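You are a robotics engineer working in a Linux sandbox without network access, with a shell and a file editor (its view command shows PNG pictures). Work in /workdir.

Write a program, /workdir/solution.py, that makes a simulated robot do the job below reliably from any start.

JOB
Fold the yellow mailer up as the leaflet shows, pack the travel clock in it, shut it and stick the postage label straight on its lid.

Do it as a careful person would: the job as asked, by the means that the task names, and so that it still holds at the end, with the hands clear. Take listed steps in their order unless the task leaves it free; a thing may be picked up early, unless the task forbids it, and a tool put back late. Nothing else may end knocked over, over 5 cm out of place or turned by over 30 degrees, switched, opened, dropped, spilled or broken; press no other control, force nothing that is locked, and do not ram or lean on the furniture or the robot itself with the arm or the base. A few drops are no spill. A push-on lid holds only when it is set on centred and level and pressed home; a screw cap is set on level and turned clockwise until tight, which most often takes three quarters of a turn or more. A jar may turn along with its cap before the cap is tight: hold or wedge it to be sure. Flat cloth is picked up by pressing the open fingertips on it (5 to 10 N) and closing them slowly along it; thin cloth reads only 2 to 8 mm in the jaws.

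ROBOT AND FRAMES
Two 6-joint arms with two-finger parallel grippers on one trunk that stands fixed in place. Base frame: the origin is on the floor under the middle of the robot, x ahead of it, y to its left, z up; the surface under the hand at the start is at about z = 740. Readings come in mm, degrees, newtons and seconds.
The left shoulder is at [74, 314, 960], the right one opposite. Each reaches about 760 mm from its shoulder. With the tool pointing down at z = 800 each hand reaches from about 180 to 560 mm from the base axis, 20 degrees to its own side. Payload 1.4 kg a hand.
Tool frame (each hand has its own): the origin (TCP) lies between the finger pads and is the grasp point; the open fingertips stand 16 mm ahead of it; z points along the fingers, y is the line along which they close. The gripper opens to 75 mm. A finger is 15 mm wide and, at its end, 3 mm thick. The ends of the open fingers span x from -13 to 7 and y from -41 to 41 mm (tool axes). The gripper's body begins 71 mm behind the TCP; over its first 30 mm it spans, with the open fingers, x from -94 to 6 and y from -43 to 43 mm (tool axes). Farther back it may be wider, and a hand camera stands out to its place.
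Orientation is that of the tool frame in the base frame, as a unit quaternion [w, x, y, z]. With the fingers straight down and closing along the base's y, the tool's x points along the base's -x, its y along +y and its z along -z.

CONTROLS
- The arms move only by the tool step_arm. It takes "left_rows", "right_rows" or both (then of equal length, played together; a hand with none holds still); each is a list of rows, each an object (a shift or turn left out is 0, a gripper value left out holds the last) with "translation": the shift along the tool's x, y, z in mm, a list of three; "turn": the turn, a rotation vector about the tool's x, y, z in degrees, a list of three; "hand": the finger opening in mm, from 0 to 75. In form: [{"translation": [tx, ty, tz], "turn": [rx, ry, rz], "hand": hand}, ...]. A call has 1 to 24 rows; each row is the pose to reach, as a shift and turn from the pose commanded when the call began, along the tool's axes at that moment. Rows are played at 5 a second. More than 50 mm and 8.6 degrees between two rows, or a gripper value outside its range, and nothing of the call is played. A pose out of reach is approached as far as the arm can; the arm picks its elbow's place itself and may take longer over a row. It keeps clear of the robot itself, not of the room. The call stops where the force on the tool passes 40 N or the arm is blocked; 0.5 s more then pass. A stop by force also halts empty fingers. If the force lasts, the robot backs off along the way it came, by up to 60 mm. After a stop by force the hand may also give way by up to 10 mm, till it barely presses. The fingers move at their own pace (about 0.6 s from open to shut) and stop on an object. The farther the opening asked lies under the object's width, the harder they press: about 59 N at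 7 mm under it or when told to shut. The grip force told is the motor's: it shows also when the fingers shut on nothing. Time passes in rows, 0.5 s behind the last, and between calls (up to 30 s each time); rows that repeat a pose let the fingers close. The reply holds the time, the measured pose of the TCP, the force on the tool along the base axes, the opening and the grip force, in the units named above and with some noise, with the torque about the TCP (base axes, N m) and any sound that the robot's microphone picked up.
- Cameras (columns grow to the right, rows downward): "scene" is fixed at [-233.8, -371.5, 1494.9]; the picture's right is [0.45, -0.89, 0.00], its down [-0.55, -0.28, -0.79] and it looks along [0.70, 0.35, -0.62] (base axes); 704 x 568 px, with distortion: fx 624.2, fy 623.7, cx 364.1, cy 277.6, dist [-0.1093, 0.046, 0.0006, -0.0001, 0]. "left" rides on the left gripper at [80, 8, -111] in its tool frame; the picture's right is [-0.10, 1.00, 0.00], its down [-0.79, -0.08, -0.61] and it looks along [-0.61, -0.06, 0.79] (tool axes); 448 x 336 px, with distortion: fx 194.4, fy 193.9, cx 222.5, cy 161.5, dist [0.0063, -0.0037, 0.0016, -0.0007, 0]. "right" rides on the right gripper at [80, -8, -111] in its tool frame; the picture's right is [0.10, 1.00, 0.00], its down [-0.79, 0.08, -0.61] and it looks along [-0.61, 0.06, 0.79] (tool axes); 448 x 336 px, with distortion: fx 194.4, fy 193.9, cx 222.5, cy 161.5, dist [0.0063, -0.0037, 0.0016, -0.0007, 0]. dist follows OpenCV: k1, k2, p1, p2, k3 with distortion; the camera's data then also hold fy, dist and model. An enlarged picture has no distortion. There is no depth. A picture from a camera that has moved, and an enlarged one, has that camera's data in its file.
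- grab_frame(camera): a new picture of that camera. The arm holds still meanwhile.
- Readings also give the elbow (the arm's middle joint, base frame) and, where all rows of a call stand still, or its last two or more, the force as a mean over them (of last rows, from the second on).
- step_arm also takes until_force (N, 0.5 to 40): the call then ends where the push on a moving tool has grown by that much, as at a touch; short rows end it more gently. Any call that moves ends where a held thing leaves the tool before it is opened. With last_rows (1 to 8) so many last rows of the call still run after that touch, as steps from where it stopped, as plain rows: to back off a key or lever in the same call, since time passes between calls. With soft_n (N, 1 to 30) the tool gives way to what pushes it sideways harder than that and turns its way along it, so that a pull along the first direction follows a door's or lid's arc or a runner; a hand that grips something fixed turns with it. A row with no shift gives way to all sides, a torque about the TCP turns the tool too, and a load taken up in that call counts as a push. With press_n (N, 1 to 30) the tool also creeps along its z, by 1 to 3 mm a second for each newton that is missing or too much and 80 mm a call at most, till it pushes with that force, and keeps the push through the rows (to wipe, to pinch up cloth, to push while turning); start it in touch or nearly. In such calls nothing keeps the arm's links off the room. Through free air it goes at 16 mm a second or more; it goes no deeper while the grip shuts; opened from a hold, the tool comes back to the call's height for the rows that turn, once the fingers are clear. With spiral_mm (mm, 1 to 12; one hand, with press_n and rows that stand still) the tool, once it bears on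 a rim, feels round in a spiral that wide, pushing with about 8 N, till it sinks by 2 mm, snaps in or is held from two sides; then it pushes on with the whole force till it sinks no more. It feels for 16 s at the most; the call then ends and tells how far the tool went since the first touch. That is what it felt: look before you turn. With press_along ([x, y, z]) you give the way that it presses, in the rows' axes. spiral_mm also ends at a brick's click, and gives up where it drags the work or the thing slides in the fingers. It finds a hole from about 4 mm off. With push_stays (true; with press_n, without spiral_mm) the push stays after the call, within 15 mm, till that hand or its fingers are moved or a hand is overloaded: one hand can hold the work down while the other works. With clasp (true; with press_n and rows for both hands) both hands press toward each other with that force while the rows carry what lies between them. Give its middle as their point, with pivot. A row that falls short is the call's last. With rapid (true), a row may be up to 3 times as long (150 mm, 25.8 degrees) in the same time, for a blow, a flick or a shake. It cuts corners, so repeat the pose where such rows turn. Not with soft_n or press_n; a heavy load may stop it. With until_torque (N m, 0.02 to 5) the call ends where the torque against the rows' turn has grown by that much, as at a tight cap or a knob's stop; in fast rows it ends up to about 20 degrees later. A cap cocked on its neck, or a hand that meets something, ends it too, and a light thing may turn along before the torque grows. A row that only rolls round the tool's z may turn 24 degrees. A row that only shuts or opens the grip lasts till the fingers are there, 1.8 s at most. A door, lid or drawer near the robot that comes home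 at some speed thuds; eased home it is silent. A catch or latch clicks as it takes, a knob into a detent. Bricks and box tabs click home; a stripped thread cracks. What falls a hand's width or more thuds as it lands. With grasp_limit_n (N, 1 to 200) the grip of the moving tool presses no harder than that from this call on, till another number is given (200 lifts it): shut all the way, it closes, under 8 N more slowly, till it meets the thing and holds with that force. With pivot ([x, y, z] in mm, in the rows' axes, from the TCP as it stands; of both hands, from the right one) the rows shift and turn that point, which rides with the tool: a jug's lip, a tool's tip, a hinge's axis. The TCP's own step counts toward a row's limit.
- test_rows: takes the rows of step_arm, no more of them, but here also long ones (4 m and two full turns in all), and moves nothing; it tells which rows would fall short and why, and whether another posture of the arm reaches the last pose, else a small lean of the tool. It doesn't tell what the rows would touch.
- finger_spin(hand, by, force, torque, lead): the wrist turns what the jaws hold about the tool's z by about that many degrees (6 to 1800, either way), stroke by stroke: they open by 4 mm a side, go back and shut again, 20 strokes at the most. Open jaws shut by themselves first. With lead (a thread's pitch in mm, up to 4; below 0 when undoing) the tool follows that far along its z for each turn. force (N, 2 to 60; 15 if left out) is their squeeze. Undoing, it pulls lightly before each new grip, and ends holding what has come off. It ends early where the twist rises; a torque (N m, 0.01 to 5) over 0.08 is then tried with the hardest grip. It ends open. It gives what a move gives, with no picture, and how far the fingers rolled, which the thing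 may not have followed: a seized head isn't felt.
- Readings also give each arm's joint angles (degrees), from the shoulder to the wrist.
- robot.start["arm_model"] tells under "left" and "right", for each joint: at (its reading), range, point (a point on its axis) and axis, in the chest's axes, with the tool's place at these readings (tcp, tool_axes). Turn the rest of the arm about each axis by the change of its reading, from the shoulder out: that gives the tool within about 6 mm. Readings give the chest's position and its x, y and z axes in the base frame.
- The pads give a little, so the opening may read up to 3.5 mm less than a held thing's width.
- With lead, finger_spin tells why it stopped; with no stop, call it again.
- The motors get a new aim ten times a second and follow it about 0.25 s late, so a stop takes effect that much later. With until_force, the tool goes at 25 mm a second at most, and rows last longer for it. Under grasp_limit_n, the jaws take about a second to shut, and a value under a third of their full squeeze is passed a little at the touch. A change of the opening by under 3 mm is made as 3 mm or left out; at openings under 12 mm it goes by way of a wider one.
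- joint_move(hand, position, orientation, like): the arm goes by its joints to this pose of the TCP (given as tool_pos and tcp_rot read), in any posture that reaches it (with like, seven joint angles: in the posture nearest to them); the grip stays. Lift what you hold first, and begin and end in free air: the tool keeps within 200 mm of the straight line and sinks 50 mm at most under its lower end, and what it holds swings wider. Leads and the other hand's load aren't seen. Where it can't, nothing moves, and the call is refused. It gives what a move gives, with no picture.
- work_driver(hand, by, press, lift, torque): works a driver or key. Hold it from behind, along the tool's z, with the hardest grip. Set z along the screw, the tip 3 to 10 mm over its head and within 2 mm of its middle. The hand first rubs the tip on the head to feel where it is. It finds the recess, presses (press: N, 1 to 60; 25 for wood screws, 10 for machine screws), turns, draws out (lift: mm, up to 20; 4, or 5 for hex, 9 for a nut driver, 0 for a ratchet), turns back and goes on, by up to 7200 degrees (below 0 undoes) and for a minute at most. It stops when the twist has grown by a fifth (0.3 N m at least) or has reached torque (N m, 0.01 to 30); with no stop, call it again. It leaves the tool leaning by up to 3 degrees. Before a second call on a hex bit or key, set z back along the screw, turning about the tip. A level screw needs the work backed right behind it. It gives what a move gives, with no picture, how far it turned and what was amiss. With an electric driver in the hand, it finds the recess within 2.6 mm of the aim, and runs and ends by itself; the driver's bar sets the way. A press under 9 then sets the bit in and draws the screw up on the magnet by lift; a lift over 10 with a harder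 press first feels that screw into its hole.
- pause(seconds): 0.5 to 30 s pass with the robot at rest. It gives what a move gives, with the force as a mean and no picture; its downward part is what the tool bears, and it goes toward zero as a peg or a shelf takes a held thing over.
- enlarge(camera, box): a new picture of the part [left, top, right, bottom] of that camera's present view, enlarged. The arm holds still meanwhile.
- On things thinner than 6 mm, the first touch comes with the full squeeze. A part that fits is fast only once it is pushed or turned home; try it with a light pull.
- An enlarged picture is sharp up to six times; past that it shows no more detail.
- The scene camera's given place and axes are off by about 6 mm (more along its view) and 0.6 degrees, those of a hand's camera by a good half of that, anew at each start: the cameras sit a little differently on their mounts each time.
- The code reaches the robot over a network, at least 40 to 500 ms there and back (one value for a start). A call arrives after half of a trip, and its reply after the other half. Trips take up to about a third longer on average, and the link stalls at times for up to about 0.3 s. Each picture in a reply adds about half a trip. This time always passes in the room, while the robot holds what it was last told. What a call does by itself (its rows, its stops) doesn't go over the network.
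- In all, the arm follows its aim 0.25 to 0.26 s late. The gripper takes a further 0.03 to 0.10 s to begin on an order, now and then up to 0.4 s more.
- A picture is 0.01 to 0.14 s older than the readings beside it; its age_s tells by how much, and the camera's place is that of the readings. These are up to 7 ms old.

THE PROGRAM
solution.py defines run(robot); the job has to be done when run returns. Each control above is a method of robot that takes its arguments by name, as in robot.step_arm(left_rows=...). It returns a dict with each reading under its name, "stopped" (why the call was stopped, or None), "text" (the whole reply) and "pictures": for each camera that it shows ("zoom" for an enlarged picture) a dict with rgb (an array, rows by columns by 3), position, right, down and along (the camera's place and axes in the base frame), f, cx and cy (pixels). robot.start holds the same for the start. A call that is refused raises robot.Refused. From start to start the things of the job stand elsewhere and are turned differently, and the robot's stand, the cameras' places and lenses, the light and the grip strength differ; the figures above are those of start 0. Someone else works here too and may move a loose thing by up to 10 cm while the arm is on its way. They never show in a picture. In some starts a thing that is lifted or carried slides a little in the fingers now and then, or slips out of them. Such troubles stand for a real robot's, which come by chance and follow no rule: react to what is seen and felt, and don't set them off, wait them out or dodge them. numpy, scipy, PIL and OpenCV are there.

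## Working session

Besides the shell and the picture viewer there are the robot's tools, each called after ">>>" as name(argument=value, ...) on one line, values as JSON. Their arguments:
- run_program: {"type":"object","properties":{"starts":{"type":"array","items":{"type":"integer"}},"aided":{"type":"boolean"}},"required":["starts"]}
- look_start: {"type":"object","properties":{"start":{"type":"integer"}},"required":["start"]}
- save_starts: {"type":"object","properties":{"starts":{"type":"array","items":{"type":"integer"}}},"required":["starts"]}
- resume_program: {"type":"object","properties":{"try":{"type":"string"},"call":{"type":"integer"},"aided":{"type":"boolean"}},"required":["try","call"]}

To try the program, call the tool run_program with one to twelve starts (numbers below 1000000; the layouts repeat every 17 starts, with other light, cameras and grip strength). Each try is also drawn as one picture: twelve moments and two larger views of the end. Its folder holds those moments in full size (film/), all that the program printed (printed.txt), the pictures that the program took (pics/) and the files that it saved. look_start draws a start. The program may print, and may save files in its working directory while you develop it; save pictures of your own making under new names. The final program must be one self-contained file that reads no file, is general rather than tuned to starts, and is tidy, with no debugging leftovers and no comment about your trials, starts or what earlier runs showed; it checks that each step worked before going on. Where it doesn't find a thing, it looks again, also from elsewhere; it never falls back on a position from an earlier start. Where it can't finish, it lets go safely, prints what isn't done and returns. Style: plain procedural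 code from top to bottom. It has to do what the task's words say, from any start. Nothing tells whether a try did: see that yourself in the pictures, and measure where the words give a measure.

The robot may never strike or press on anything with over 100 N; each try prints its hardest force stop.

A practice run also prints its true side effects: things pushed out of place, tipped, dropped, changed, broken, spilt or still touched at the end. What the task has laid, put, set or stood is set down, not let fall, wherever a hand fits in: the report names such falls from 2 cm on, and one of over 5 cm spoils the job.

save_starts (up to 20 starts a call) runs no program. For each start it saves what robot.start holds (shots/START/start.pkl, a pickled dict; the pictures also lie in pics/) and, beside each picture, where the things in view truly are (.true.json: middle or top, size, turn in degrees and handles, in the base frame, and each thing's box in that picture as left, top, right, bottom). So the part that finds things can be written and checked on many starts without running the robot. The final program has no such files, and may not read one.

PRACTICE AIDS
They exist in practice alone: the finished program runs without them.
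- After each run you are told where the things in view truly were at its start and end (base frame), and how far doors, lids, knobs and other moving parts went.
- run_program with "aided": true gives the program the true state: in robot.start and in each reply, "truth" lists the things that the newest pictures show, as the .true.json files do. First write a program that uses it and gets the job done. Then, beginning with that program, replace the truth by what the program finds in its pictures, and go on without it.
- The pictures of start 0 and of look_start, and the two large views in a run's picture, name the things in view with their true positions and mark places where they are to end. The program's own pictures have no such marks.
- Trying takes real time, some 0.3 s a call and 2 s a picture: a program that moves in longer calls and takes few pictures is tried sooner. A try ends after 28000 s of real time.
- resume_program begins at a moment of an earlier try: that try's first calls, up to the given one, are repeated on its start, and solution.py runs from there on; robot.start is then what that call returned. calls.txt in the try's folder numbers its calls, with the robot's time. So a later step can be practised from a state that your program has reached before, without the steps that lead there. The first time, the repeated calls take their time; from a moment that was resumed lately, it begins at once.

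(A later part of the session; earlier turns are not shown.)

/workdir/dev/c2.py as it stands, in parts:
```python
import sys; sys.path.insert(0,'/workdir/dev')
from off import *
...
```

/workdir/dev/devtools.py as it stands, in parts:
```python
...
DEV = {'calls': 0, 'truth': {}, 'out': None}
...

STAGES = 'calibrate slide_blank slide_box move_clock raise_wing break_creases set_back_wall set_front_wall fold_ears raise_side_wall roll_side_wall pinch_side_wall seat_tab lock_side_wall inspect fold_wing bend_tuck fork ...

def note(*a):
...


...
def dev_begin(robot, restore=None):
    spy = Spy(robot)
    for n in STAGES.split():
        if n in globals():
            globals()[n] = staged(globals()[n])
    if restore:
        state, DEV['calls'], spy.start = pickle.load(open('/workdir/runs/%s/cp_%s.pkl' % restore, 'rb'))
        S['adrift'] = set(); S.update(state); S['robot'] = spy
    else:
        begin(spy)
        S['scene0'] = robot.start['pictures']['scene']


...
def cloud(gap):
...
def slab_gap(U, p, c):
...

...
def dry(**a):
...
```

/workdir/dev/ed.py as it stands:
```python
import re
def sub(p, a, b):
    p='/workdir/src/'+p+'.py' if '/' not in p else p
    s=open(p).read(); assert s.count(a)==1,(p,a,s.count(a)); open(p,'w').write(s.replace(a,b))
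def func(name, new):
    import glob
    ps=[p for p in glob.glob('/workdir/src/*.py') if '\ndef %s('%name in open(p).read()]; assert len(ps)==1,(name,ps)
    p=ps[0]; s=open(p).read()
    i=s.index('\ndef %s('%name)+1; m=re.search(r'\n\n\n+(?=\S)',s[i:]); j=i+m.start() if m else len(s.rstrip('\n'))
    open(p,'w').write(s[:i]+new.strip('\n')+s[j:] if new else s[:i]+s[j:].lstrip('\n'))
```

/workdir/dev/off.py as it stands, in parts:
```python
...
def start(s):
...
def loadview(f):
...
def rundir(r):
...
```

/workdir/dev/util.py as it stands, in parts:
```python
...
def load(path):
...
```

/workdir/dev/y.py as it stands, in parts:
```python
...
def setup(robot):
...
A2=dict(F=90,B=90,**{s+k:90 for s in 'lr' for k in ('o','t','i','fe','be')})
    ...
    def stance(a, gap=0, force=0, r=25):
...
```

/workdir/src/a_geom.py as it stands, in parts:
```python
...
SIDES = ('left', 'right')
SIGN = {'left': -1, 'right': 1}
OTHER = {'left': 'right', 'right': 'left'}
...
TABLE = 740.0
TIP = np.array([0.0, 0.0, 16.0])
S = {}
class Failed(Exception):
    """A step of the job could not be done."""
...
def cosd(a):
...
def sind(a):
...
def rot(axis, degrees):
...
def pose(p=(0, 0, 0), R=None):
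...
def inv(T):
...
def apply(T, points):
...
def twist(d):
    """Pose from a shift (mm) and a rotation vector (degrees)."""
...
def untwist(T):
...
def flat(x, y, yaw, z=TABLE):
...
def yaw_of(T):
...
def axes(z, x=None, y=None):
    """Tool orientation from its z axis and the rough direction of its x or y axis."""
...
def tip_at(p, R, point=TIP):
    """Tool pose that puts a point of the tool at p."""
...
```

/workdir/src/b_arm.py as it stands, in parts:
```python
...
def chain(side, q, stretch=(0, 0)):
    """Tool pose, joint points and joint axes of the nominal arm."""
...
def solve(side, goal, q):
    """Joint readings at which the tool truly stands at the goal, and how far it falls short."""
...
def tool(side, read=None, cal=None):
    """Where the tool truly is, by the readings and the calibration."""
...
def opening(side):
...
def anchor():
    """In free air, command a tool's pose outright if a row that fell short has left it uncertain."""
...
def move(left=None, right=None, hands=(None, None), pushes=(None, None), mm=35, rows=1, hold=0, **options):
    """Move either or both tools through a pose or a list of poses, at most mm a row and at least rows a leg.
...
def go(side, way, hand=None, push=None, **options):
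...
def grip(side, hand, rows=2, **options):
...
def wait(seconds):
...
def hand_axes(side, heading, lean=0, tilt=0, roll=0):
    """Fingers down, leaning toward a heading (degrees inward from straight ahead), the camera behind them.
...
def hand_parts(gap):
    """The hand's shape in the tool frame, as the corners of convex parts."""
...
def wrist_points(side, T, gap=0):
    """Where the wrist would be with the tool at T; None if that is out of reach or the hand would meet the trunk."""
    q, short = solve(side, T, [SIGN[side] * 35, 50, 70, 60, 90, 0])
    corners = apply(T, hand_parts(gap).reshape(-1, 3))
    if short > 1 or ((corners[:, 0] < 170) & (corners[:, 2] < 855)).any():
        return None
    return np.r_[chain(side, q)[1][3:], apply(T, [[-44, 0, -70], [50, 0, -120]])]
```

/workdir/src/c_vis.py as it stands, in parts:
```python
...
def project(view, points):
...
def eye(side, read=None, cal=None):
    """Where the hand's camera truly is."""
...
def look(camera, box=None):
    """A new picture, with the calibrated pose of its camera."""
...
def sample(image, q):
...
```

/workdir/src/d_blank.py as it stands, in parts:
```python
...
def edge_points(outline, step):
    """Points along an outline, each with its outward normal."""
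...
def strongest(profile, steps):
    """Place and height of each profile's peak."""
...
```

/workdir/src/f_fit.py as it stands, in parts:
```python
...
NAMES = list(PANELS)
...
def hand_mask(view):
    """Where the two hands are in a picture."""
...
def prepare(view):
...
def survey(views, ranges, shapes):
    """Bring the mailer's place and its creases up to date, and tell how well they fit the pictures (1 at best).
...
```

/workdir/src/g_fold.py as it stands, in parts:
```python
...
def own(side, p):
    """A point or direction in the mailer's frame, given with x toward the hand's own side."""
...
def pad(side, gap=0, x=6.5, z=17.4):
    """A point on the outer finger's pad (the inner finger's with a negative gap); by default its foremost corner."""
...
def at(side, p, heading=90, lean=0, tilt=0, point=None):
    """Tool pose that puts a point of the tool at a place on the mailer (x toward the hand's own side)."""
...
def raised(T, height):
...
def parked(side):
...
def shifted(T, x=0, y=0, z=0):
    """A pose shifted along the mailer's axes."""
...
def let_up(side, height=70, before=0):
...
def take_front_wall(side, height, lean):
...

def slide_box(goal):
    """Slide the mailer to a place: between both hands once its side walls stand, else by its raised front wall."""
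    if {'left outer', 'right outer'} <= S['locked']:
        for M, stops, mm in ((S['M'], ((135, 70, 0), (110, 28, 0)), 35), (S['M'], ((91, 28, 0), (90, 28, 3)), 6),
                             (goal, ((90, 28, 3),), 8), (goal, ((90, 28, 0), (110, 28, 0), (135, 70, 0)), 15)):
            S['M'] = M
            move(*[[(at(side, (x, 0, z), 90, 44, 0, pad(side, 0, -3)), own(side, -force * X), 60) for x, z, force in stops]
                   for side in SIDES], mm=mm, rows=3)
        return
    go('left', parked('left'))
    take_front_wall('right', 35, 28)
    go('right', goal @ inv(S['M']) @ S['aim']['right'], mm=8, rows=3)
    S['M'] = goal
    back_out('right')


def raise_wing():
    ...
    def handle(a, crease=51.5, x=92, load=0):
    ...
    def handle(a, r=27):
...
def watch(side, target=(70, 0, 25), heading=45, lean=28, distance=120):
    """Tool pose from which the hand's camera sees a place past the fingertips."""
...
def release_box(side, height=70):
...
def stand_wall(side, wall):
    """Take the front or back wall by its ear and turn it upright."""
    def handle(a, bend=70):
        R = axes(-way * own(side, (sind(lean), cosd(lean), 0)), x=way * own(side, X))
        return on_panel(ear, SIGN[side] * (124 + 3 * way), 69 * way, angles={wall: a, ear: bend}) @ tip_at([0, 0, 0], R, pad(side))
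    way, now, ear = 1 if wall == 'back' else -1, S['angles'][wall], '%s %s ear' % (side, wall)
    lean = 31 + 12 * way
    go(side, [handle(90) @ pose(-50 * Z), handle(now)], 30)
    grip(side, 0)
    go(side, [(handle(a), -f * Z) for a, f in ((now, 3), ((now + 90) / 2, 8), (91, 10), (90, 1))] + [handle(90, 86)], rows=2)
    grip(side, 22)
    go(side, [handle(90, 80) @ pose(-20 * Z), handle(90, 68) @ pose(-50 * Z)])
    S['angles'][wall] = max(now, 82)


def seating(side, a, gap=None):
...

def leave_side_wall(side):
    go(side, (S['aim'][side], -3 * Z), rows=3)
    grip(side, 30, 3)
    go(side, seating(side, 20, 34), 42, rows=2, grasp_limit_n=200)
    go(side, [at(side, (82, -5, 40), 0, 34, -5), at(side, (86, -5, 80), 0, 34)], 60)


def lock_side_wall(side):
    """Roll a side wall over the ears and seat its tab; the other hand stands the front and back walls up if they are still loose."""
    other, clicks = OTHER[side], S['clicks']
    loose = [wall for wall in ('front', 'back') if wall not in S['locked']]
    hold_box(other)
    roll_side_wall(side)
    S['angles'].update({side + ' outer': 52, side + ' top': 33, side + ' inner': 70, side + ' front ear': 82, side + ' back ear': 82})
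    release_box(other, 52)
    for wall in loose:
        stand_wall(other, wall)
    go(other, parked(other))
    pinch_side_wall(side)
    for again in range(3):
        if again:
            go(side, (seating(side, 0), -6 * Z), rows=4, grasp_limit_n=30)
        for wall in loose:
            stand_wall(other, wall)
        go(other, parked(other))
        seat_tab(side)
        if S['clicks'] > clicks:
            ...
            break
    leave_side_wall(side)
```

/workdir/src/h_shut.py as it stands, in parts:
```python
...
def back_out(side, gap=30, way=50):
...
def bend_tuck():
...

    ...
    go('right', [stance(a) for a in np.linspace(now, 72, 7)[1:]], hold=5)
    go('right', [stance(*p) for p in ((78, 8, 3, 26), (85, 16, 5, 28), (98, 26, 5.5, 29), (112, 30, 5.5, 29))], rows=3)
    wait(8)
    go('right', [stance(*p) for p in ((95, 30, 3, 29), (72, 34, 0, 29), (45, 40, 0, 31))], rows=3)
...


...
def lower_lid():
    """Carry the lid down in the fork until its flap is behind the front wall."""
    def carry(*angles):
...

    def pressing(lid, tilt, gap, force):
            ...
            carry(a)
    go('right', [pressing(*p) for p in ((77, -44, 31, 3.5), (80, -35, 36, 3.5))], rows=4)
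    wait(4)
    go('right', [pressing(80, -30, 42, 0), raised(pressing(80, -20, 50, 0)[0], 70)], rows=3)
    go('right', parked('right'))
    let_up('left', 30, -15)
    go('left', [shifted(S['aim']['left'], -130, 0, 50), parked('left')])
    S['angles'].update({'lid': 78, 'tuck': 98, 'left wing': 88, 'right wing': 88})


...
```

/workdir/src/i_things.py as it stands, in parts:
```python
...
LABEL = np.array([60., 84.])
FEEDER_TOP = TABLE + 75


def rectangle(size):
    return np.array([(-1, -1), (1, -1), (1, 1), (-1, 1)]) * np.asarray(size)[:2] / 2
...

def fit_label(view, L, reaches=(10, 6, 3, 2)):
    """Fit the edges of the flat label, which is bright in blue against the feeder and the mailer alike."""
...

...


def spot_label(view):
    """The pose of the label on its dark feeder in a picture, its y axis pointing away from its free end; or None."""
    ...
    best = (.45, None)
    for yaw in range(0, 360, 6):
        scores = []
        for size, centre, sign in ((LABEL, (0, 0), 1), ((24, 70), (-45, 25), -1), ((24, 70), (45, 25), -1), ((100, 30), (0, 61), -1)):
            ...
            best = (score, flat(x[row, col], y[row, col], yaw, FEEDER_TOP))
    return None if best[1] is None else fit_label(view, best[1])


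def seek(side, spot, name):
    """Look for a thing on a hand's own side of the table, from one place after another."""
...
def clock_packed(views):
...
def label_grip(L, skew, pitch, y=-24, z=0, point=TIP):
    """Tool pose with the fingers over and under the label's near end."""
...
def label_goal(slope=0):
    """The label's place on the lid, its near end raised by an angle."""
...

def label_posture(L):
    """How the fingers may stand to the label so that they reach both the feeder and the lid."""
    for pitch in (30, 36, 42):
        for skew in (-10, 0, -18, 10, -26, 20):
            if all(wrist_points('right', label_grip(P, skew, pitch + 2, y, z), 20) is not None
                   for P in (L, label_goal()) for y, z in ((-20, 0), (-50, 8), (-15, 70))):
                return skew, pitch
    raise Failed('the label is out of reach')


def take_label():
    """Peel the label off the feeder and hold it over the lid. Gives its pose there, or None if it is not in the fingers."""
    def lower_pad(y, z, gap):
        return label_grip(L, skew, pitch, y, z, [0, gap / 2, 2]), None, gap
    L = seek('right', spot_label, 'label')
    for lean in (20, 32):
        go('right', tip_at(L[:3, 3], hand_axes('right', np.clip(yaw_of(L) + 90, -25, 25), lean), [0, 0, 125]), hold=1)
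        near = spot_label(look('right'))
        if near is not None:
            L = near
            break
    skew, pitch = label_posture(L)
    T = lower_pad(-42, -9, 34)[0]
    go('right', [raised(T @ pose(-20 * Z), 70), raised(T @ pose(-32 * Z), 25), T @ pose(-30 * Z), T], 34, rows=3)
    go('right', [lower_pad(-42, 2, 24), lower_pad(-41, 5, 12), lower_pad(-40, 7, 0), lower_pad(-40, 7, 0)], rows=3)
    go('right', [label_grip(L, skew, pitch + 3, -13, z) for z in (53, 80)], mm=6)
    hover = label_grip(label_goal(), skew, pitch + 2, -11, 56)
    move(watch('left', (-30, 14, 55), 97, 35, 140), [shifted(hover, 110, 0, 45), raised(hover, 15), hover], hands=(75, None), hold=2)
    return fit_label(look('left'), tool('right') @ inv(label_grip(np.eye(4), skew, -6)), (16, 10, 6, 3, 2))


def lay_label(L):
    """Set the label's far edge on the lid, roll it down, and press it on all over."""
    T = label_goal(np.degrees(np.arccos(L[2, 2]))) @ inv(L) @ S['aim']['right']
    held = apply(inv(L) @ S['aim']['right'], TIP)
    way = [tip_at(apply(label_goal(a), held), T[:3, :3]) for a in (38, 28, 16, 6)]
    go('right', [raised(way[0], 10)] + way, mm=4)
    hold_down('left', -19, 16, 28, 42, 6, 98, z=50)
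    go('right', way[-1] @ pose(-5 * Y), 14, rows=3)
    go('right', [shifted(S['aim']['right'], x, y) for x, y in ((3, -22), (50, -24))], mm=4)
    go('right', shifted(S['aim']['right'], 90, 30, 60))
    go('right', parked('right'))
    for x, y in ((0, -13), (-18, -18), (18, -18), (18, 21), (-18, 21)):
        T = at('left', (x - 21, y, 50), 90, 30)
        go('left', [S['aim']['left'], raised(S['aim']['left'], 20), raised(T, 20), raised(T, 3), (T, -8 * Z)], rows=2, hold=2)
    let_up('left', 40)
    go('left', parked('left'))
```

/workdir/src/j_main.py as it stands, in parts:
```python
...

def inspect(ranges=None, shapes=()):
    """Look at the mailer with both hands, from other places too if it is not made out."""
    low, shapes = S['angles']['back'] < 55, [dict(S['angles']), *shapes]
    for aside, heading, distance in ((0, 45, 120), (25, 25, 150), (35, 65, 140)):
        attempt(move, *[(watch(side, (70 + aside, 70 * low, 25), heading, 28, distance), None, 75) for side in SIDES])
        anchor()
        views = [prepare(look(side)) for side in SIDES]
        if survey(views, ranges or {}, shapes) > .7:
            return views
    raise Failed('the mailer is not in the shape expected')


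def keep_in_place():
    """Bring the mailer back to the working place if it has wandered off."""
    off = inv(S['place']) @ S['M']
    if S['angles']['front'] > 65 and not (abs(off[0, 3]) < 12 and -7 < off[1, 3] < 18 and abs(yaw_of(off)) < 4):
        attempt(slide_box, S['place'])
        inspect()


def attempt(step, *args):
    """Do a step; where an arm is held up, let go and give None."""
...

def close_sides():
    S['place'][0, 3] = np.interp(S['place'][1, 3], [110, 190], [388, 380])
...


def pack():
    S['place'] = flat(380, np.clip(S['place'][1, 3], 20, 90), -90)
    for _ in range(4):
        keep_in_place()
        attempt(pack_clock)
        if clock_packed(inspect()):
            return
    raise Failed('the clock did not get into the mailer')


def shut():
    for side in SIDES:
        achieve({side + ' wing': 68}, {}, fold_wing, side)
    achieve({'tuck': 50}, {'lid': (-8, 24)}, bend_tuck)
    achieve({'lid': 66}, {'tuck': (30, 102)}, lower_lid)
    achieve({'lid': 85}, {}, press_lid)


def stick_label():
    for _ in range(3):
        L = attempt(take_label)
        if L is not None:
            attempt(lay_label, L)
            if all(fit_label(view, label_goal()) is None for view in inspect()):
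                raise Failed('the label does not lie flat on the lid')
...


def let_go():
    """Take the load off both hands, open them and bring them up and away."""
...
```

```bash
cd /workdir && for s in 0 1 7 9 10 12; do echo "-- $s"; ./seg 79 $s 170 440 | grep -E -A1 '[lr]w=-[1-9][0-9]' | cut -c1-150 | head -8; done;  ./seg 79 0 316 364 | grep -E '==|rw'| cut -c1-150
```

```text
-- 0
#179 L(-91 70 95) e(3 -8 2) f(-1 1 0) o2.0 | B=80 lw=-20 !lshort=-7
#180 L(-92 70 95) e(4 1 1) f(-1 0 0) o2.0 M 380 45 741 y-91 t0 | B=78 lw=5 !lshort=-3
--
#340 L(-123 21 33) e(-6 21 11) f(4 -1 -7) o59.9 R(122 20 35) e(5 20 14) f(-5 0 -8) o59.6 M 362 49 744 y-92 t3 | lw=0 rw=-10 !rfeeder=4
#341 L(-100 16 28) e(-3 16 7) f(5 -1 -3) o59.9 R(96 19 30) e(0 19 8) f(-4 -2 -2) o59.9 M 354 51 741 y-91 t0 | B=91 lw=-79 rw=-68 
#342 L(-101 13 27) e(-4 13 6) f(5 -1 -3) o59.9 R(95 12 29) e(-2 12 8) f(-4 -1 -2) o59.6 M 353 49 742 y-90 t0 | rw=-73 
#343 L(-142 2 64) e(0 2 1) f(0 0 0) o59.9 R(142 2 65) e(0 2 1) f(0 0 0) o59.6 M 353 47 741 y-91 t0 | lw=-32 rw=-37 !rfeeder=0
== slide_box 343 
-- 1
#191 L(-91 69 94) e(3 -7 1) f(-1 1 0) o2.1 M 392 54 741 y-89 t0 | lw=-22 !lshort=-4
#192 L(-92 66 95) e(3 0 0) f(-1 0 0) o2.1 | lw=5 
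-- 7
#184 L(-92 71 93) e(2 -6 0) f(-1 1 0) o2.0 | lw=-21 !lshort=-5
#185 L(-95 68 94) e(1 1 0) f(0 0 0) o2.0 | lw=5 
-- 9
#185 L(-91 78 96) e(3 2 3) f(-1 0 -1) o2.1 M 374 46 741 y-91 t0 | B=82 L=-1 lw=-24 
#186 L(-94 67 96) e(2 0 1) f(-1 0 0) o2.1 | B=78 L=2 lw=5 
-- 10
#199 L(-93 70 96) e(1 -5 3) f(-1 0 -2) o1.9 M 387 190 742 y-90 t0 | lw=-12 !lshort=-13
#200 L(-96 66 96) e(0 1 1) f(1 0 0) o1.9 M 387 190 741 y-91 t0 | lw=5 !lshort=-9
-- 12
#182 L(-94 75 95) e(0 -3 2) f(0 0 -1) o2.2 | lw=-21 !lshort=-4
#183 L(-95 70 96) e(1 2 2) f(0 0 0) o2.2 M 391 44 741 y-91 t0 | lw=5 
== inspect 318 
== take_clock 328 12
== pack_clock 336 
== inspect 339 
#340 L(-123 21 33) e(-6 21 11) f(4 -1 -7) o59.9 R(122 20 35) e(5 20 14) f(-5 0 -8) o59.6 M 362 49 744 y-92 t3 | lw=0 rw=-10 !rfeeder=4
#341 L(-100 16 28) e(-3 16 7) f(5 -1 -3) o59.9 R(96 19 30) e(0 19 8) f(-4 -2 -2) o59.9 M 354 51 741 y-91 t0 | B=91 lw=-79 rw=-68 
#342 L(-101 13 27) e(-4 13 6) f(5 -1 -3) o59.9 R(95 12 29) e(-2 12 8) f(-4 -1 -2) o59.6 M 353 49 742 y-90 t0 | rw=-73 
#343 L(-142 2 64) e(0 2 1) f(0 0 0) o59.9 R(142 2 65) e(0 2 1) f(0 0 0) o59.6 M 353 47 741 y-91 t0 | lw=-32 rw=-37 !rfeeder=0
== slide_box 343 
 fit 0.89 s0.004 d(-3 -18 -0.2) lw=1/-32 rw=-3/-37
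== inspect 346 
== fold_wing left 357 
 fit 0.86 s0.000 d(1 5 -0.3) lw=79/83 rw=-3/-37
== inspect 360 
== slide_box 364 
```

```bash
cd /workdir && cat > /tmp/e.py <<'E'
import sys; sys.path.insert(0,'/workdir/dev')
from ed import *
func('slide_box','''
def slide_box(goal):
    """Slide the mailer to a place: by its front wall while the lid is open, else between both hands."""
    if S['angles']['lid'] < 20:
        go('left', parked('left'))
        take_front_wall('right', 35, 28)
        go('right', goal @ inv(S['M']) @ S['aim']['right'], mm=8, rows=3)
        S['M'] = goal
        back_out('right')
        return
    for M, stops, mm in ((S['M'], ((125, 80, 0), (110, 32, 0)), 35), (S['M'], ((91, 32, 0), (90, 32, 3)), 6),
                         (goal, ((90, 32, 3),), 8), (goal, ((90, 32, 0), (110, 32, 0), (125, 80, 0)), 15)):
        S['M'] = M
        move(*[[(at(side, (x, -8, z), 90, 20, -15, pad(side, 0, -3)), own(side, -force * X), 50) for x, z, force in stops]
               for side in SIDES], mm=mm, rows=3)
''')
sub('g_fold',"""    go(side, [handle(90) @ pose(-50 * Z), handle(now)], 30)
    grip(side, 0)
""","""    for bend in (70, 48):
        go(side, [handle(90, bend) @ pose(-58 * Z), handle(now, bend)], 34 - 4 * way)
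        grip(side, 0)
        if opening(side) > 1:
            break
""")
sub('g_fold',"release_box(other, 52)","release_box(other, 62)")
func('leave_side_wall','''
def leave_side_wall(side):
    grip(side, 34)
    go(side, seating(side, 20, 34), 42, rows=3, grasp_limit_n=200)
    go(side, [at(side, (82, -5, 40), 0, 34, -5), at(side, (86, -5, 80), 0, 34)], 60)
''')
sub('h_shut',"""    go('right', [stance(*p) for p in ((78, 8, 3, 26), (85, 16, 5, 28), (98, 26, 5.5, 29), (112, 30, 5.5, 29))], rows=3)
""","""    go('right', [stance(*p) for p in ((78, 8, 3, 26), (85, 16, 5, 29), (98, 26, 5.5, 30))], rows=3)
    for force in (5.5, 7, 8.5, 10):
        go('right', stance(112, 30, force, 30), rows=3)
        if apply(tool('right'), TIP)[2] < apply(S['aim']['right'], TIP)[2] + 4:
            break
""")
sub('h_shut',"""    go('right', [pressing(*p) for p in ((77, -44, 31, 3.5), (80, -35, 36, 3.5))], rows=4)
    wait(4)
    go('right', [pressing(80, -30, 42, 0), raised(pressing(80, -20, 50, 0)[0], 70)], rows=3)
""","""    for stop in ((75, -44, 31, 3), (77, -33, 38, 3), (81, -20, 46, 4), (86, -8, 50, 5), (90, -3, 50, 8)):
        go('right', pressing(*stop), rows=4)
    let_up('right')
""")
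sub('h_shut',"S['angles'].update({'lid': 78, 'tuck': 98,","S['angles'].update({'lid': 90, 'tuck': 90,")
sub('h_shut','"""Carry the lid down in the fork until its flap is behind the front wall."""','"""Carry the lid down in the fork until its flap is behind the front wall, then push it home with the far finger."""')

func('fit_label','''
def fit_label(view, L, spread, reaches=(10, 6, 3, 2)):
    """Fit the edges of the flat label, which is bright in blue against the feeder and the mailer alike.

    spread tells how far it may lie from the pose L along and about each of its axes. Gives None if it is not there."""
    edges = np.array(edge_points(rectangle(LABEL), 3))
    points, out = (np.c_[part, np.zeros(len(edges))] for part in (edges[:, :2], edges[:, 2:]))
    blue, hands = cv2.GaussianBlur(view['rgb'][..., 2].astype(np.float32), (0, 0), .7), hand_mask(view)
    mm = np.linalg.norm(L[:3, 3] - view['pose'][:3, 3]) / view['f']
    x = np.zeros(7)

    def misses(x):
        back = inv(L @ twist(x))
        c, p = apply(back, view['pose'][:3, 3]), apply(back, found)
        return ((c + (p - c) * (c[2] / (c[2] - p[:, 2]))[:, None] - points) * out).sum(1)[ok] - x[6]
    for reach in reaches:
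        steps = np.arange(-4 * reach - 8, 4 * reach + 9) * max(mm, .8) / 2
        line = project(view, apply(L @ twist(x), points[:, None] + steps[:, None] * out[:, None]))
        b = sample(blue, line)
        shift, height = strongest(b[:, 6:-10] - np.maximum(b[:, 10:-6], np.maximum(b[:, 13:-3], b[:, 16:])), steps[8:-8])
        found = apply(L @ twist(x), points + shift[:, None] * out)
        ok = (height > .2 * np.percentile(b, 85)) & (sample(hands, project(view, found)) == 0)
        if ok.sum() < 30:
            return None
        x = least_squares(lambda x: np.r_[np.arctan(misses(x) * 4 / reach) * reach / 4, x / np.r_[spread, .2 * mm]], x).x
    return L @ twist(x) if (np.abs(misses(x)) < max(.9, .6 * mm)).sum() > .4 * len(edges) else None
''')
sub('i_things',"fit_label(view, best[1])","fit_label(view, best[1], LYING)")
sub('i_things',"FEEDER_TOP = TABLE + 75\n","FEEDER_TOP = TABLE + 75\nLYING = (20, 20, 3, .5, .5, 20)\nHANGING = (8, 8, 3, 4, 1.5, 8)\n")
E
python3 /tmp/e.py; cat > /tmp/a.py <<'E'
import sys; sys.path.insert(0,'/workdir/dev')
from off import *
import re
ims=[]
for s,n in ((7,442),(9,459),(10,523),(12,446)):
    d=rundir('79_%d'%s); S.update(pickle.load(open(d+'/cp_%d.pkl'%n,'rb'))[0])
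    for k in (n-7,n-5):
        v=loadview(d+'/views/%04d_right.pkl'%k); L=spot_label(v); t=v['truth']['postage label']
        print(s,k,L[:3,3]-t['centre'],round(yaw_of(L)-t['yaw'],1),L[:3,2], t['centre'],t['tilt'])
    skew,pitch=label_posture(L); print('   ',skew,pitch)
    v=loadview(d+'/views/%04d_left.pkl'%n)
    L0=tool('right') @ inv(label_grip(np.eye(4), skew, -6))
    L=fit_label(v,L0,HANGING,(16,10,6,3,2)); t=v['truth']['postage label']; m=v['truth']['yellow mailer']
    if L is not None: print('   ',untwist(inv(L0)@L),'rel',(inv(S['M'])@L)[:3,3],yaw_of(inv(S['M'])@L),'true',apply(inv(flat(*m['centre'][:2],m['yaw'])),t['centre']),t['yaw']-m['yaw'],np.degrees(np.arccos(L[2,2])),t['tilt'])
E
python3 /tmp/a.py
```

```text
7 435 [-6.43 -3.09  1.7 ] -0.3 [-0.01 -0.    1.  ] [414.0, -267.0, 815.0] 0
7 437 [-4.65 -3.17  1.03] -0.1 [-0. -0.  1.] [414.0, -267.0, 815.0] 0
    10 36
9 452 [-7.47 10.14  1.85] 182.0 [-0. -0.  1.] [583.0, -326.0, 815.0] 0
9 454 [-3.73  9.5   0.8 ] 1.5 [-0.  0.  1.] [583.0, -326.0, 815.0] 0
    -10 30
    [-4.44  2.21 -0.22 -0.22 -0.28 -0.72] rel [17.86 11.75 90.84] -0.518177680719433 true [19. 13. 88.] 0.0 37.94623606680568 37
10 516 [-10.39  -2.24   1.56] 0.3 [-0.01  0.    1.  ] [410.0, -120.0, 815.0] 0
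10 518 [-9.68  0.37  1.41] 0.2 [-0.01  0.    1.  ] [410.0, -120.0, 815.0] 0
    -10 30
    [-4.66  4.15  1.68 -0.16 -1.67 -1.23] rel [18.91 10.59 84.46] 0.1831919936462275 true [19.8  11.35 81.  ] 0.0 38.72596733763804 38
12 439 [-2.72  3.97  3.02] 0.8 [-0.01 -0.    1.  ] [492.0, -296.0, 815.0] 0
12 441 [-0.2   3.84  1.76] 0.7 [-0.  0.  1.] [492.0, -296.0, 815.0] 0
    -10 30
    [-4.76  5.4   0.08 -0.39 -0.25 -1.17] rel [17.44 13.98 87.89] -0.7491026673417 true [18. 15. 84.] -1.0 38.252826305927286 38
```

```bash
cd /workdir && cat > /tmp/e.py <<'E'
import sys; sys.path.insert(0,'/workdir/dev')
from ed import *
sub('i_things',"for yaw in range(0, 360, 6):\n        scores","for yaw in range(-174, 0, 6):\n        scores")
sub('i_things',"for y, z in ((-20, 0), (-50, 8), (-15, 70))","for y, z in ((-20, 0), (-52, 14), (-15, 70))")
func('take_label','''
def take_label():
    """Peel the label off the feeder and hold it over the lid. Gives its pose there, or None if it is not in the fingers."""
    def lower_pad(y, z, gap):
        return label_grip(L, skew, pitch, y, z, [0, gap / 2, 2]), None, gap
    go('left', parked('left'))
    L = seek('right', spot_label, 'label')
    for lean in (20, 32):
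        go('right', tip_at(L[:3, 3], hand_axes('right', np.clip(yaw_of(L) + 90, -25, 25), lean), [0, 0, 125]), hold=1)
        near = spot_label(look('right'))
        if near is not None:
            L = near
            break
    skew, pitch = label_posture(L)
    before = lower_pad(-42, -15, 48)[0] @ pose(-34 * Z)
    way = [raised(before @ pose(14 * Z), 72), raised(before @ pose(-2 * Z), 25), before]
    go('right', way, 48, rows=3, hold=1)
    L = fit_label(look('right'), L, (5, 5, 5, 1, 1, 3))
    note('   label', None if L is None else untwist(inv(near) @ L))
    if L is None:
        go('right', way[::-1])
        return None
    go('right', lower_pad(-42, -15, 48), rows=5, hold=1)
    go('right', [lower_pad(-42, 2, 24), lower_pad(-41, 5, 12), lower_pad(-39, 7, 0), lower_pad(-39, 7, 0)], rows=3)
    go('right', [label_grip(L, skew, pitch + 3, -13, z) for z in (53, 80)], mm=6)
    hover = shifted(label_grip(label_goal(), skew, pitch + 2, -11, 26 + pitch), -12)
    go('right', [shifted(hover, 120, 0, 45), raised(hover, 15), hover])
    for heading, lean in ((97, 32), (105, 20), (97, 45)):
        go('left', watch('left', (-20, 14, 55), heading, lean, 140), 75, hold=1)
        view = look('left')
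        for turn in (0, -16, 16):
            L = fit_label(view, tool('right') @ inv(label_grip(np.eye(4), skew + turn, -6, -27)), HANGING, (16, 10, 6, 3, 2))
            if L is not None:
                note('   hanging', untwist(inv(tool('right') @ inv(label_grip(np.eye(4), skew, -6, -27))) @ L))
                return L
    return None
''')
sub('j_main',"fit_label(view, label_goal())","fit_label(view, label_goal(), LYING)")
func('inspect','''
def inspect(ranges=None, shapes=()):
    """Look at the mailer with both hands, from other places too if it is not made out."""
    low, shapes = S['angles']['back'] < 55, [dict(S['angles']), *shapes]
    for aside, heading, distance in ((0, 45, 120), (25, 25, 150), (35, 65, 140)):
        attempt(move, *[(watch(side, (70 + aside, 70 * low, 25), heading, 28, distance), None, 75) for side in SIDES])
        anchor()
        views = [prepare(look(side)) for side in SIDES]
        if survey(views, ranges or {}, shapes) > .7:
            return views
    raise Failed('the mailer is not in the shape expected')
''')
func('keep_in_place','''
def keep_in_place():
    """Bring the mailer back to the working place if it has wandered off."""
    off, slack = inv(S['place']) @ S['M'], 1 + ('right outer' in S['locked']) + 2 * (S['angles']['lid'] > 60)
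    if S['angles']['front'] > 60 and max(abs(off[0, 3]) / 12, abs(off[1, 3] - 5) / (6 + 6 * slack), abs(yaw_of(off)) / 4) > slack:
        attempt(slide_box, S['place'])
        inspect()
'''.replace("max(abs(off[0, 3]) / 12, abs(off[1, 3] - 5) / (6 + 6 * slack), abs(yaw_of(off)) / 4) > slack","max(abs(off[0, 3]) / 12, abs(off[1, 3] - 5) / 6 - 1, abs(yaw_of(off)) / 4) > slack"))
func('achieve','''
def perform(ranges, step, *args):
    """Do a step on the mailer and look at what came of it; ranges tells which creases may have moved and how far."""
    keep_in_place()
    before = dict(S['angles'])
    attempt(step, *args)
    return inspect(ranges, [before, {name: (angle + S['angles'][name]) / 2 for name, angle in before.items()}])


def achieve(least, ranges, step, *args):
    """Repeat a step until the pictures show these creases folded at least so far."""
    for tries_left in range(5, -1, -1):
        if all(S['angles'][name] >= angle for name, angle in least.items()):
            return
        if tries_left:
            perform({**{name: (-8, 100) for name in least}, **ranges}, step, *args)
    raise Failed('these parts would not stay folded: ' + ', '.join(least))
''')
func('close_sides','''
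def ears(side, value):
    return {side + ' front ear': value, side + ' back ear': value}


def turn_ears_in(side):
    achieve(ears(side, 60), {'front': (54, 86), 'back': (58, 86), side + ' wing': (-20, 60)}, fold_ears, side)


def close_sides():
    S['place'][0, 3] = np.interp(S['place'][1, 3], [110, 190], [388, 380])
    for side in SIDES:
        turn_ears_in(side)
    for side in SIDES:
        for _ in range(4):
            if S['angles'][side + ' outer'] < 25:
                turn_ears_in(side)
                achieve({side + ' outer': 25}, {}, raise_side_wall, side)
            perform({side + ' outer': (0, 92), side + ' inner': (0, 120), **ears(OTHER[side], (20, 100))}, lock_side_wall, side)
            if side + ' outer' in S['locked']:
                break
        else:
            raise Failed('the %s wall did not click home' % side)
''')
func('pack','''
def pack():
    S['place'] = flat(380, np.clip(S['place'][1, 3], 20, 90), -90)
    for _ in range(4):
        if clock_packed(perform({'left wing': (-40, 40), 'right wing': (-40, 40)}, pack_clock)):
            return
    raise Failed('the clock did not get into the mailer')
''')
func('shut','''
def shut():
    for side in SIDES:
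        achieve({side + ' wing': 68}, {}, fold_wing, side)
    achieve({'tuck': 50}, {'lid': (-8, 24)}, bend_tuck)
    for _ in range(4):
        achieve({'lid': 66}, {'tuck': (30, 102)}, lower_lid)
        perform({'lid': (20, 92), 'tuck': (30, 102)}, press_lid)
        if S['angles']['lid'] > 85:
            return
    raise Failed('the lid would not stay shut')
''')
sub('/workdir/dev/devtools.py',"""    if restore:
""","""    if isinstance(restore, list):
        restore = min(restore, key=lambda r: abs(pickle.load(open('/workdir/runs/%s/cp_%s.pkl' % r, 'rb'))[0]['reply']['time'] - robot.start.get('time', 0)))
    if restore:
""")
E
python3 /tmp/e.py; ./dry t
```

```text
raise_walls:84 perform:37 attempt:28 set_back_wall:216 !r:rw=-3
raise_walls:85 perform:37 attempt:28 set_front_wall:232 turn_up:81 !rwristT=-1
raise_walls:85 perform:37 attempt:28 set_front_wall:232 turn_up:84 !rwristT=5
close_sides:99 turn_ears_in:93 perform:37 attempt:28 fold_ears:278 twist_wing:199 !l:lw=-4 !lshort=-2
close_sides:99 turn_ears_in:93 perform:37 attempt:28 fold_ears:278 twist_wing:201 !l:lw=-3
close_sides:99 turn_ears_in:93 perform:37 attempt:28 fold_ears:282 fold_ear:269 !l:lfe=-3
close_sides:99 turn_ears_in:93 perform:37 attempt:28 fold_ears:282 fold_ear:269 !l:lbe=-3
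close_sides:99 turn_ears_in:93 perform:37 attempt:28 fold_ears:282 fold_ear:269 !r:rfe=-3
close_sides:99 turn_ears_in:93 perform:37 attempt:28 fold_ears:282 fold_ear:269 !r:rbe=-3
close_sides:105 perform:37 attempt:28 lock_side_wall:369 stand_wall:337 !r:rfe=-3
close_sides:105 perform:37 attempt:28 lock_side_wall:371 pinch_side_wall:321 !l:li=-6
close_sides:105 perform:37 attempt:28 lock_side_wall:371 pinch_side_wall:322 !l:li=-6
close_sides:105 perform:37 attempt:28 lock_side_wall:376 stand_wall:337 !r:rfe=-3
close_sides:105 perform:37 attempt:28 lock_side_wall:378 seat_tab:31 seat_tab:349 !l:li=-6
close_sides:105 perform:37 attempt:28 lock_side_wall:378 seat_tab:31 seat_tab:351 !l:li=-7
close_sides:105 perform:37 attempt:28 lock_side_wall:378 seat_tab:31 seat_tab:351 !l:li=-7
close_sides:105 perform:37 attempt:28 lock_side_wall:378 seat_tab:31 seat_tab:351 !l:li=-6
close_sides:105 perform:37 attempt:28 lock_side_wall:371 pinch_side_wall:321 !r:ri=-7
close_sides:105 perform:37 attempt:28 lock_side_wall:371 pinch_side_wall:322 !r:ri=-6
close_sides:105 perform:37 attempt:28 lock_side_wall:378 seat_tab:31 seat_tab:349 !r:ri=-6
close_sides:105 perform:37 attempt:28 lock_side_wall:378 seat_tab:31 seat_tab:351 !r:ri=-7
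close_sides:105 perform:37 attempt:28 lock_side_wall:378 seat_tab:31 seat_tab:351 !r:ri=-6
close_sides:105 perform:37 attempt:28 lock_side_wall:378 seat_tab:31 seat_tab:351 !r:ri=-7
pack:115 perform:37 attempt:28 pack_clock:160 set_clock_down:139 !lwristT=4
pack:115 perform:37 attempt:28 pack_clock:160 set_clock_down:139 !lwristT=4
pack:115 perform:37 attempt:28 pack_clock:160 set_clock_down:140 !lwristT=4
shut:122 perform:37 attempt:28 fold_wing:33 !l:lw=-4
shut:122 perform:37 attempt:28 fold_wing:33 !r:rw=-4
shut:125 perform:37 attempt:28 lower_lid:111 fork_tuck:89 !r:T=-3
shut:125 perform:37 attempt:28 lower_lid:111 fork_tuck:89 !r:T=-3
shut:125 perform:37 attempt:28 lower_lid:113 carry:103 !r:T=-6
shut:125 perform:37 attempt:28 lower_lid:114 back_box:96 !l:L=-10
shut:125 perform:37 attempt:28 lower_lid:114 back_box:97 !l:L=-10
shut:125 perform:37 attempt:28 lower_lid:117 carry:103 !r:T=-4
shut:125 perform:37 attempt:28 lower_lid:122 let_up:48 !l:L=-10
   label [0. 0. 0. 0. 0. 0.]
stick_label:134 attempt:28 take_label:218 !hands=8
stick_label:134 attempt:28 take_label:220 !hands=2
   hanging [0. 0. 0. 0. 0. 0.]
seconds 635.8
```

```bash
cd /workdir && cat > /tmp/e.py <<'E'
import sys; sys.path.insert(0,'/workdir/dev')
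from ed import *
sub('i_things',"""    hover = shifted(label_grip(label_goal(), skew, pitch + 2, -11, 26 + pitch), -12)
    go('right', [shifted(hover, 120, 0, 45), raised(hover, 15), hover])
    for heading, lean in ((97, 32), (105, 20), (97, 45)):
        go('left', watch('left', (-20, 14, 55), heading, lean, 140), 75, hold=1)
""","""    hover = label_grip(label_goal(), skew, pitch + 2, -11, 26 + pitch)
    go('right', [shifted(hover, 110, 0, 45), raised(hover, 15), hover])
    for lookout in lookouts:
        go('left', lookout, hold=2)
""")
sub('i_things',"""    go('left', parked('left'))
    L = seek('right', spot_label, 'label')
""","""    lookouts = [watch('left', (-30, y, 55), heading, lean, 140) for y, heading, lean in ((20, 98, 35), (40, 102, 22), (20, 98, 48))]
    go('left', lookouts[0], 75)
    L = seek('right', spot_label, 'label')
""")
E
python3 /tmp/e.py; cp dev/r.py dev/y.py && cat >> dev/y.py <<'E'
LAB={0:(423,-301,-68,45),1:(548,-281,-116,50),2:(553,-321,-61,50),3:(471,-230,-64,90),4:(559,-329,-101,30),5:(385,-232,-67,90),6:(366,-165,-124,90),7:(414,-267,-68,60),8:(493,-245,-107,50),9:(583,-326,-109,50),10:(411,-120,-87,90),11:(538,-241,-106,50),12:(492,-296,-70,50),13:(390,-255,-78,90),14:(517,-199,-66,90),15:(422,-227,-74,90),16:(431,-357,-65,20)}
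def run(robot):
    setup(robot); DEV['quiet']=-5
    global note
    note=lambda *a:None
    for s,(x,y,w,y0) in LAB.items():
        S.update(angles={**dict.fromkeys(NAMES[1:],0)},M=flat(385,y0,-90)); dry(**A2,lw=88,rw=88,L=90,T=90)
        for h in SIDES: S['q'][h]=solve(h,parked(h),[SIGN[h]*35,50,70,60,90,0])[0]; S['aim'][h]=watch(h); S['push'][h]=np.zeros(3)
        DEV['label']=flat(x-6,y,w,815); c=apply(DEV['label'],[0,45,-38]); DEV['things']={'label feeder':dict(centre=c,yaw=w,size=[120,112,74])}
        try:
            print(s,label_posture(DEV['label'])); lay_label(take_label())
        except Failed as e: print(s,e)
    for y,h,l in ((20, 98, 35), (40, 102, 22), (20, 98, 48)):
        go('right',label_grip(label_goal(), -10, 32, -11, 56)); go('left',watch('left', (-30, y, 55), h, l, 140))
E
./dry y | cut -c1-120
```

```text
0 (0, 36)
take_label:216 !rfeeder=9
lay_label:238 !hands=14
1 (-10, 30)
lay_label:239 !rslab=13
2 (-10, 30)
lay_label:239 !rslab=13
3 (-10, 30)
lay_label:239 !rslab=13
4 (-10, 30)
lay_label:239 !rslab=13
5 (-18, 42)
take_label:209 !rslab=3
take_label:215 !rslab=9
take_label:216 !rfeeder=6
take_label:219 !hands=3
take_label:221 !hands=8
lay_label:236 !hands=8
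lay_label:238 !hands=12
lay_label:240 !hands=3
6 (-10, 30)
lay_label:239 !rslab=13
7 (10, 36)
take_label:216 !rfeeder=8
lay_label:238 !hands=14
8 (-10, 30)
lay_label:239 !rslab=13
9 (-10, 30)
lay_label:239 !rslab=13
10 (-10, 30)
lay_label:239 !rslab=13
11 (-10, 30)
lay_label:239 !rslab=13
12 (-10, 30)
lay_label:239 !rslab=13
13 (-18, 36)
take_label:209 !rslab=6
take_label:215 !rslab=11
take_label:216 !rfeeder=9
take_label:219 !hands=9
lay_label:238 !hands=13
lay_label:240 !hands=5
14 (-10, 30)
lay_label:239 !rslab=13
15 (-18, 30)
lay_label:239 !rslab=13
lay_label:240 !hands=11
16 (-18, 42)
take_label:216 !rfeeder=6
take_label:219 !hands=3
take_label:221 !hands=8
lay_label:236 !hands=8
lay_label:238 !hands=12
lay_label:240 !hands=3
seconds 1073.6
```

```bash
cd /workdir && sed -n 207,250p src/i_things.py | cat -n | sed -n '1,4p;28,44p'; cp dev/r.py dev/y.py && cat >> dev/y.py <<'E'
LAB={0:(423,-301,-68,45),5:(385,-232,-67,90),6:(366,-165,-124,90),7:(414,-267,-68,60),9:(583,-326,-109,50),10:(411,-120,-87,90),13:(390,-255,-78,90),15:(422,-227,-74,90),16:(431,-357,-65,20),'lid20':(391,0,-90,0),'lid90':(391,70,-90,0)}
def run(robot):
    setup(robot)
    for flip in (1,-1):
      for s,(x,y,w,y0) in LAB.items():
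        L=flat(x-6,y,w,790 if isinstance(s,str) else 815); o='%2d %5s'%(flip,s)
        for pitch in (30,38):
            for skew in (-20,-10,0,10,20):
                sh=0; sl=99
                for yy,z in ((-20,0),(-60,14),(-15,80)) if not isinstance(s,str) else ((-20,0),(-48,4),(-11,60)):
                    T=label_grip(L,skew,pitch,yy,z)@pose(R=rot(Z,90-90*flip))
                    q,short=solve('right',T,[35,50,70,60,90,0]); U,p,a=chain('right',q)
                    sh=max(sh,short); sl=min(sl,slab_gap(U,p,cloud(40)))
                o+=' %3d/%-2s'%(sl,'%d'%sh if sh>1 else '')
            o+=' |'
        print(o)
E
./dry y
```

```text
     1	    before = lower_pad(-42, -15, 48)[0] @ pose(-34 * Z)
     2	    way = [raised(before @ pose(14 * Z), 72), raised(before @ pose(-2 * Z), 25), before]
     3	    go('right', way, 48, rows=3, hold=1)
     4	    L = fit_label(look('right'), L, (5, 5, 5, 1, 1, 3))
    28	    held = apply(inv(L) @ S['aim']['right'], TIP)
    29	    way = [tip_at(apply(label_goal(a), held), T[:3, :3]) for a in (38, 28, 16, 6)]
    30	    go('right', [raised(way[0], 10)] + way, mm=4)
    31	    hold_down('left', -19, 16, 28, 42, 6, 98, z=50)
    32	    go('right', way[-1] @ pose(-5 * Y), 14, rows=3)
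    33	    go('right', [shifted(S['aim']['right'], x, y) for x, y in ((3, -22), (50, -24))], mm=4)
    34	    go('right', shifted(S['aim']['right'], 90, 30, 60))
    35	    go('right', parked('right'))
    36	    for x, y in ((0, -13), (-18, -18), (18, -18), (18, 21), (-18, 21)):
    37	        T = at('left', (x - 21, y, 50), 90, 30)
    38	        go('left', [S['aim']['left'], raised(S['aim']['left'], 20), raised(T, 20), raised(T, 3), (T, -8 * Z)], rows=2, hold=2)
    39	    let_up('left', 40)
    40	    go('left', parked('left'))
 1     0  20/13  20/13  18/9   18/7   16/18 |  23/6   21/6   19/2   22/6   29/13 |
 1     5  -4/10  -2/16  -1/18   2/15  14/11 |  -1/5    1/10   4/10  10/7   13/5  |
 1     6  28/    20/    13/     6/    -1/   |  48/    38/    29/    21/    13/   |
 1     7  15/11  17/14  18/12  19/10  22/34 |  16/5   17/7   17/5   18/1   24/7  |
 1     9  99/    99/    99/    99/    99/   |  99/    99/    99/    99/    99/   |
 1    10  30/    27/    12/     2/    -3/   |  55/    42/    27/    17/    11/   |
 1    13  -2/4    0/11   0/17   0/17   8/14 |   0/     2/5    4/9    6/9   11/6  |
 1    15   8/     9/5   14/10  20/11  25/6  |  24/    12/    15/3   19/3   24/   |
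 1    16  20/10  17/7   13/16  11/16  14/23 |  23/4   20/8   24/11  29/18  34/25 |
 1 lid20   0/     0/     0/     0/     0/   |  27/    27/    27/    25/    20/   |
 1 lid90   0/     0/     0/     0/     0/   |  27/    25/    27/    27/    24/   |
-1     0  17/6   18/    43/    53/    59/   |  18/1   34/    60/    75/    82/   |
-1     5   0/18   9/13  18/5   27/    35/   |   7/10  13/7   17/    44/    55/   |
-1     6 -65/61 -40/58 -33/53 -30/54 -74/104 | -43/58 -35/46 -26/44 -18/45  -4/36 |
-1     7  19/11  19/5   27/    46/    52/   |  18/5   20/    45/    69/    76/   |
-1     9  99/    99/    99/    99/    99/   |  99/    99/    99/    99/    99/   |
-1    10   0/12   1/5    0/     9/4   23/5  |  18/13  18/7   17/    17/    24/   |
-1    13   0/17   3/17  15/11  15/4   30/   |   5/10   9/9   14/5   17/    47/   |
-1    15  18/11  24/10  27/5   34/    56/   |  18/3   22/2   29/    53/    80/   |
-1    16  22/    44/    56/    60/    67/   |  37/    59/    74/    81/    90/   |
-1 lid20 -30/24 -30/18 -18/12  -7/6   -4/1  | -12/28   4/21  16/15  23/10  23/5  |
-1 lid90 -40/26 -30/21 -25/15 -12/10  -2/5  | -28/31  -8/25   6/19  17/14  25/9  |
seconds 0.0
```

```bash
cd /workdir && grep -n "wrist_points" src/*.py | cut -c1-170; cat > /tmp/e.py <<'E'
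import sys; sys.path.insert(0,'/workdir/dev')
from ed import *
sub('b_arm',"""    corners = apply(T, hand_parts(gap).reshape(-1, 3))
    if short > 1 or ((corners[:, 0] < 170) & (corners[:, 2] < 855)).any():
        return None
    return np.r_[chain(side, q)[1][3:], apply(T, [[-44, 0, -70], [50, 0, -120]])]
""","""    corners, wrist = apply(T, hand_parts(gap).reshape(-1, 3)), chain(side, q)[1][3:]
    if short > 1 or wrist[0, 0] < 160 or ((corners[:, 0] < 170) & (corners[:, 2] < 855)).any():
        return None
    return np.r_[wrist, apply(T, [[-44, 0, -70], [50, 0, -120]])]
""")
func('label_posture','''
def label_posture(L):
    """How the fingers may stand to the label on the feeder: their skew and their pitch, as flat as may be."""
    for pitch in (30, 36, 42, 48, 54):
        for skew in (-10, 0, 10):
            if all(wrist_points('right', label_grip(L, skew, pitch, y, z), 40) is not None for y, z in ((-24, 0), (-48, 20), (-15, 60))):
                return skew, pitch
    raise Failed('the label is out of reach')
''')
sub('i_things',"hover = label_grip(label_goal(), skew, pitch + 2, -11, 26 + pitch)","hover = label_grip(label_goal(), skew, 33, -11, 60)")
E
python3 /tmp/e.py; cp dev/r.py dev/lab.py && cat >> dev/lab.py <<'E'
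LAB={0:(423,-301,-68,45),1:(548,-281,-116,50),3:(471,-230,-64,90),5:(385,-232,-67,90),6:(366,-165,-124,90),7:(414,-267,-68,60),10:(411,-120,-87,90),13:(390,-255,-78,90),15:(422,-227,-74,90),16:(431,-357,-65,20)}
def run(robot):
    setup(robot); DEV['quiet']=-5
    global note
    note=lambda *a:None
    for s,(x,y,w,y0) in LAB.items():
        S.update(angles={**dict.fromkeys(NAMES[1:],0)},M=flat(390,y0,-90)); dry(**A2,lw=88,rw=88,L=90,T=90)
        for h in SIDES: S['q'][h]=solve(h,parked(h),[SIGN[h]*35,50,70,60,90,0])[0]; S['aim'][h]=watch(h); S['push'][h]=np.zeros(3)
        DEV['label']=flat(x-6,y,w,815); c=apply(DEV['label'],[0,45,-38]); DEV['things']={'label feeder':dict(centre=c,yaw=w,size=[120,112,74])}
        try:
            print(s,label_posture(DEV['label'])); lay_label(take_label())
        except Failed as e: print(s,e)
E
./dry lab | cut -c1-120
```

```text
src/b_arm.py:269:def wrist_points(side, T, gap=0):
src/g_fold.py:92:            if all(wrist_points(side, tip_at(p + d, R)) is not None for p in places for d in (0, 70 * Z, (-25, 0, -25))):
src/i_things.py:107:            if all(wrist_points('left', raised(T, z), 75) is not None for z in (0, 50)):
src/i_things.py:187:            if all(wrist_points('right', label_grip(P, skew, pitch + 2, y, z), 20) is not None
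0 (-10, 42)
take_label:215 !rfeeder=6
1 (-10, 30)
3 (-10, 30)
5 (10, 48)
take_label:214 !rfeeder=7
take_label:215 !rfeeder=1
6 (-10, 30)
7 (10, 36)
take_label:215 !rfeeder=8
10 (-10, 30)
13 (-10, 48)
take_label:214 !rfeeder=7
take_label:215 !rfeeder=2
15 (-10, 36)
take_label:215 !rfeeder=9
16 the label is out of reach
seconds 561.8
```

```bash
cd /workdir && cat > /tmp/e.py <<'E'
import sys; sys.path.insert(0,'/workdir/dev')
from ed import *
sub('i_things',"for skew in (-10, 0, 10):","for skew in (-10, 0, 10, -20):")
sub('i_things',"((-24, 0), (-48, 20), (-15, 60))","((-24, 5), (-48, 24), (-15, 50))")
sub('i_things',"""    def lower_pad(y, z, gap):
        return label_grip(L, skew, pitch, y, z, [0, gap / 2, 2]), None, gap
""","""    def jaws(gap, lift, below=0, depth=16):
        edge = -14 - 28 * cosd(lift), 28 * sind(lift)
        return label_grip(L, skew, pitch, *edge, TIP + [0, gap / 2 - below, -depth]), None, gap
""")
sub('i_things',"before = lower_pad(-42, -15, 48)[0] @ pose(-34 * Z)","before = jaws(48, 0, 13, -14)[0]")
sub('i_things',"""    go('right', lower_pad(-42, -15, 48), rows=5, hold=1)
    go('right', [lower_pad(-42, 2, 24), lower_pad(-41, 5, 12), lower_pad(-39, 7, 0), lower_pad(-39, 7, 0)], rows=3)
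""","""    go('right', jaws(48, 0, 13), rows=5, hold=1)
    go('right', [jaws(gap, share * pitch) for gap, share in ((30, .1), (14, .55), (0, .85), (0, .85))], rows=3)
""")
sub('i_things',"((3, -22), (50, -24))","((3, -22), (60, -24))")
sub('i_things',"shifted(S['aim']['right'], 90, 30, 60)","shifted(S['aim']['right'], 110, 20, 45)")
E
python3 /tmp/e.py; ./dry lab | cut -c1-120; cat > dev/x.py <<'E'
def run(robot):
    dev_begin(robot,[('079_start7','433'),('079_start9','446'),('079_start0','381'),('079_start1','241')])
    DEV['point'] = {s: pad(s) for s in SIDES}; DEV['step']=1.5
    try:
        if 'right outer' not in S['locked']:
            close_sides(); pack()
        if S['angles']['lid']<80:
            shut()
        stick_label()
    except Failed as e:
        print(e)
    let_go()
E
./mk x; grep -B1 -A3 '== press_lid' runs/079_start{7,9}/notes.txt | grep inspect
```

```text
0 (0, 36)
1 (-10, 30)
3 (-10, 30)
5 (10, 48)
take_label:216 !rfeeder=7
6 (-10, 30)
7 (10, 36)
10 (-10, 30)
13 (-20, 42)
take_label:219 !hands=12
lay_label:238 !hands=14
15 (-20, 30)
take_label:219 !hands=12
lay_label:238 !hands=14
16 (-20, 42)
take_label:219 !hands=12
lay_label:238 !hands=14
seconds 628.4
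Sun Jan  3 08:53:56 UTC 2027
runs/079_start7/notes.txt-== inspect 433 
runs/079_start9/notes.txt-== inspect 446 
```

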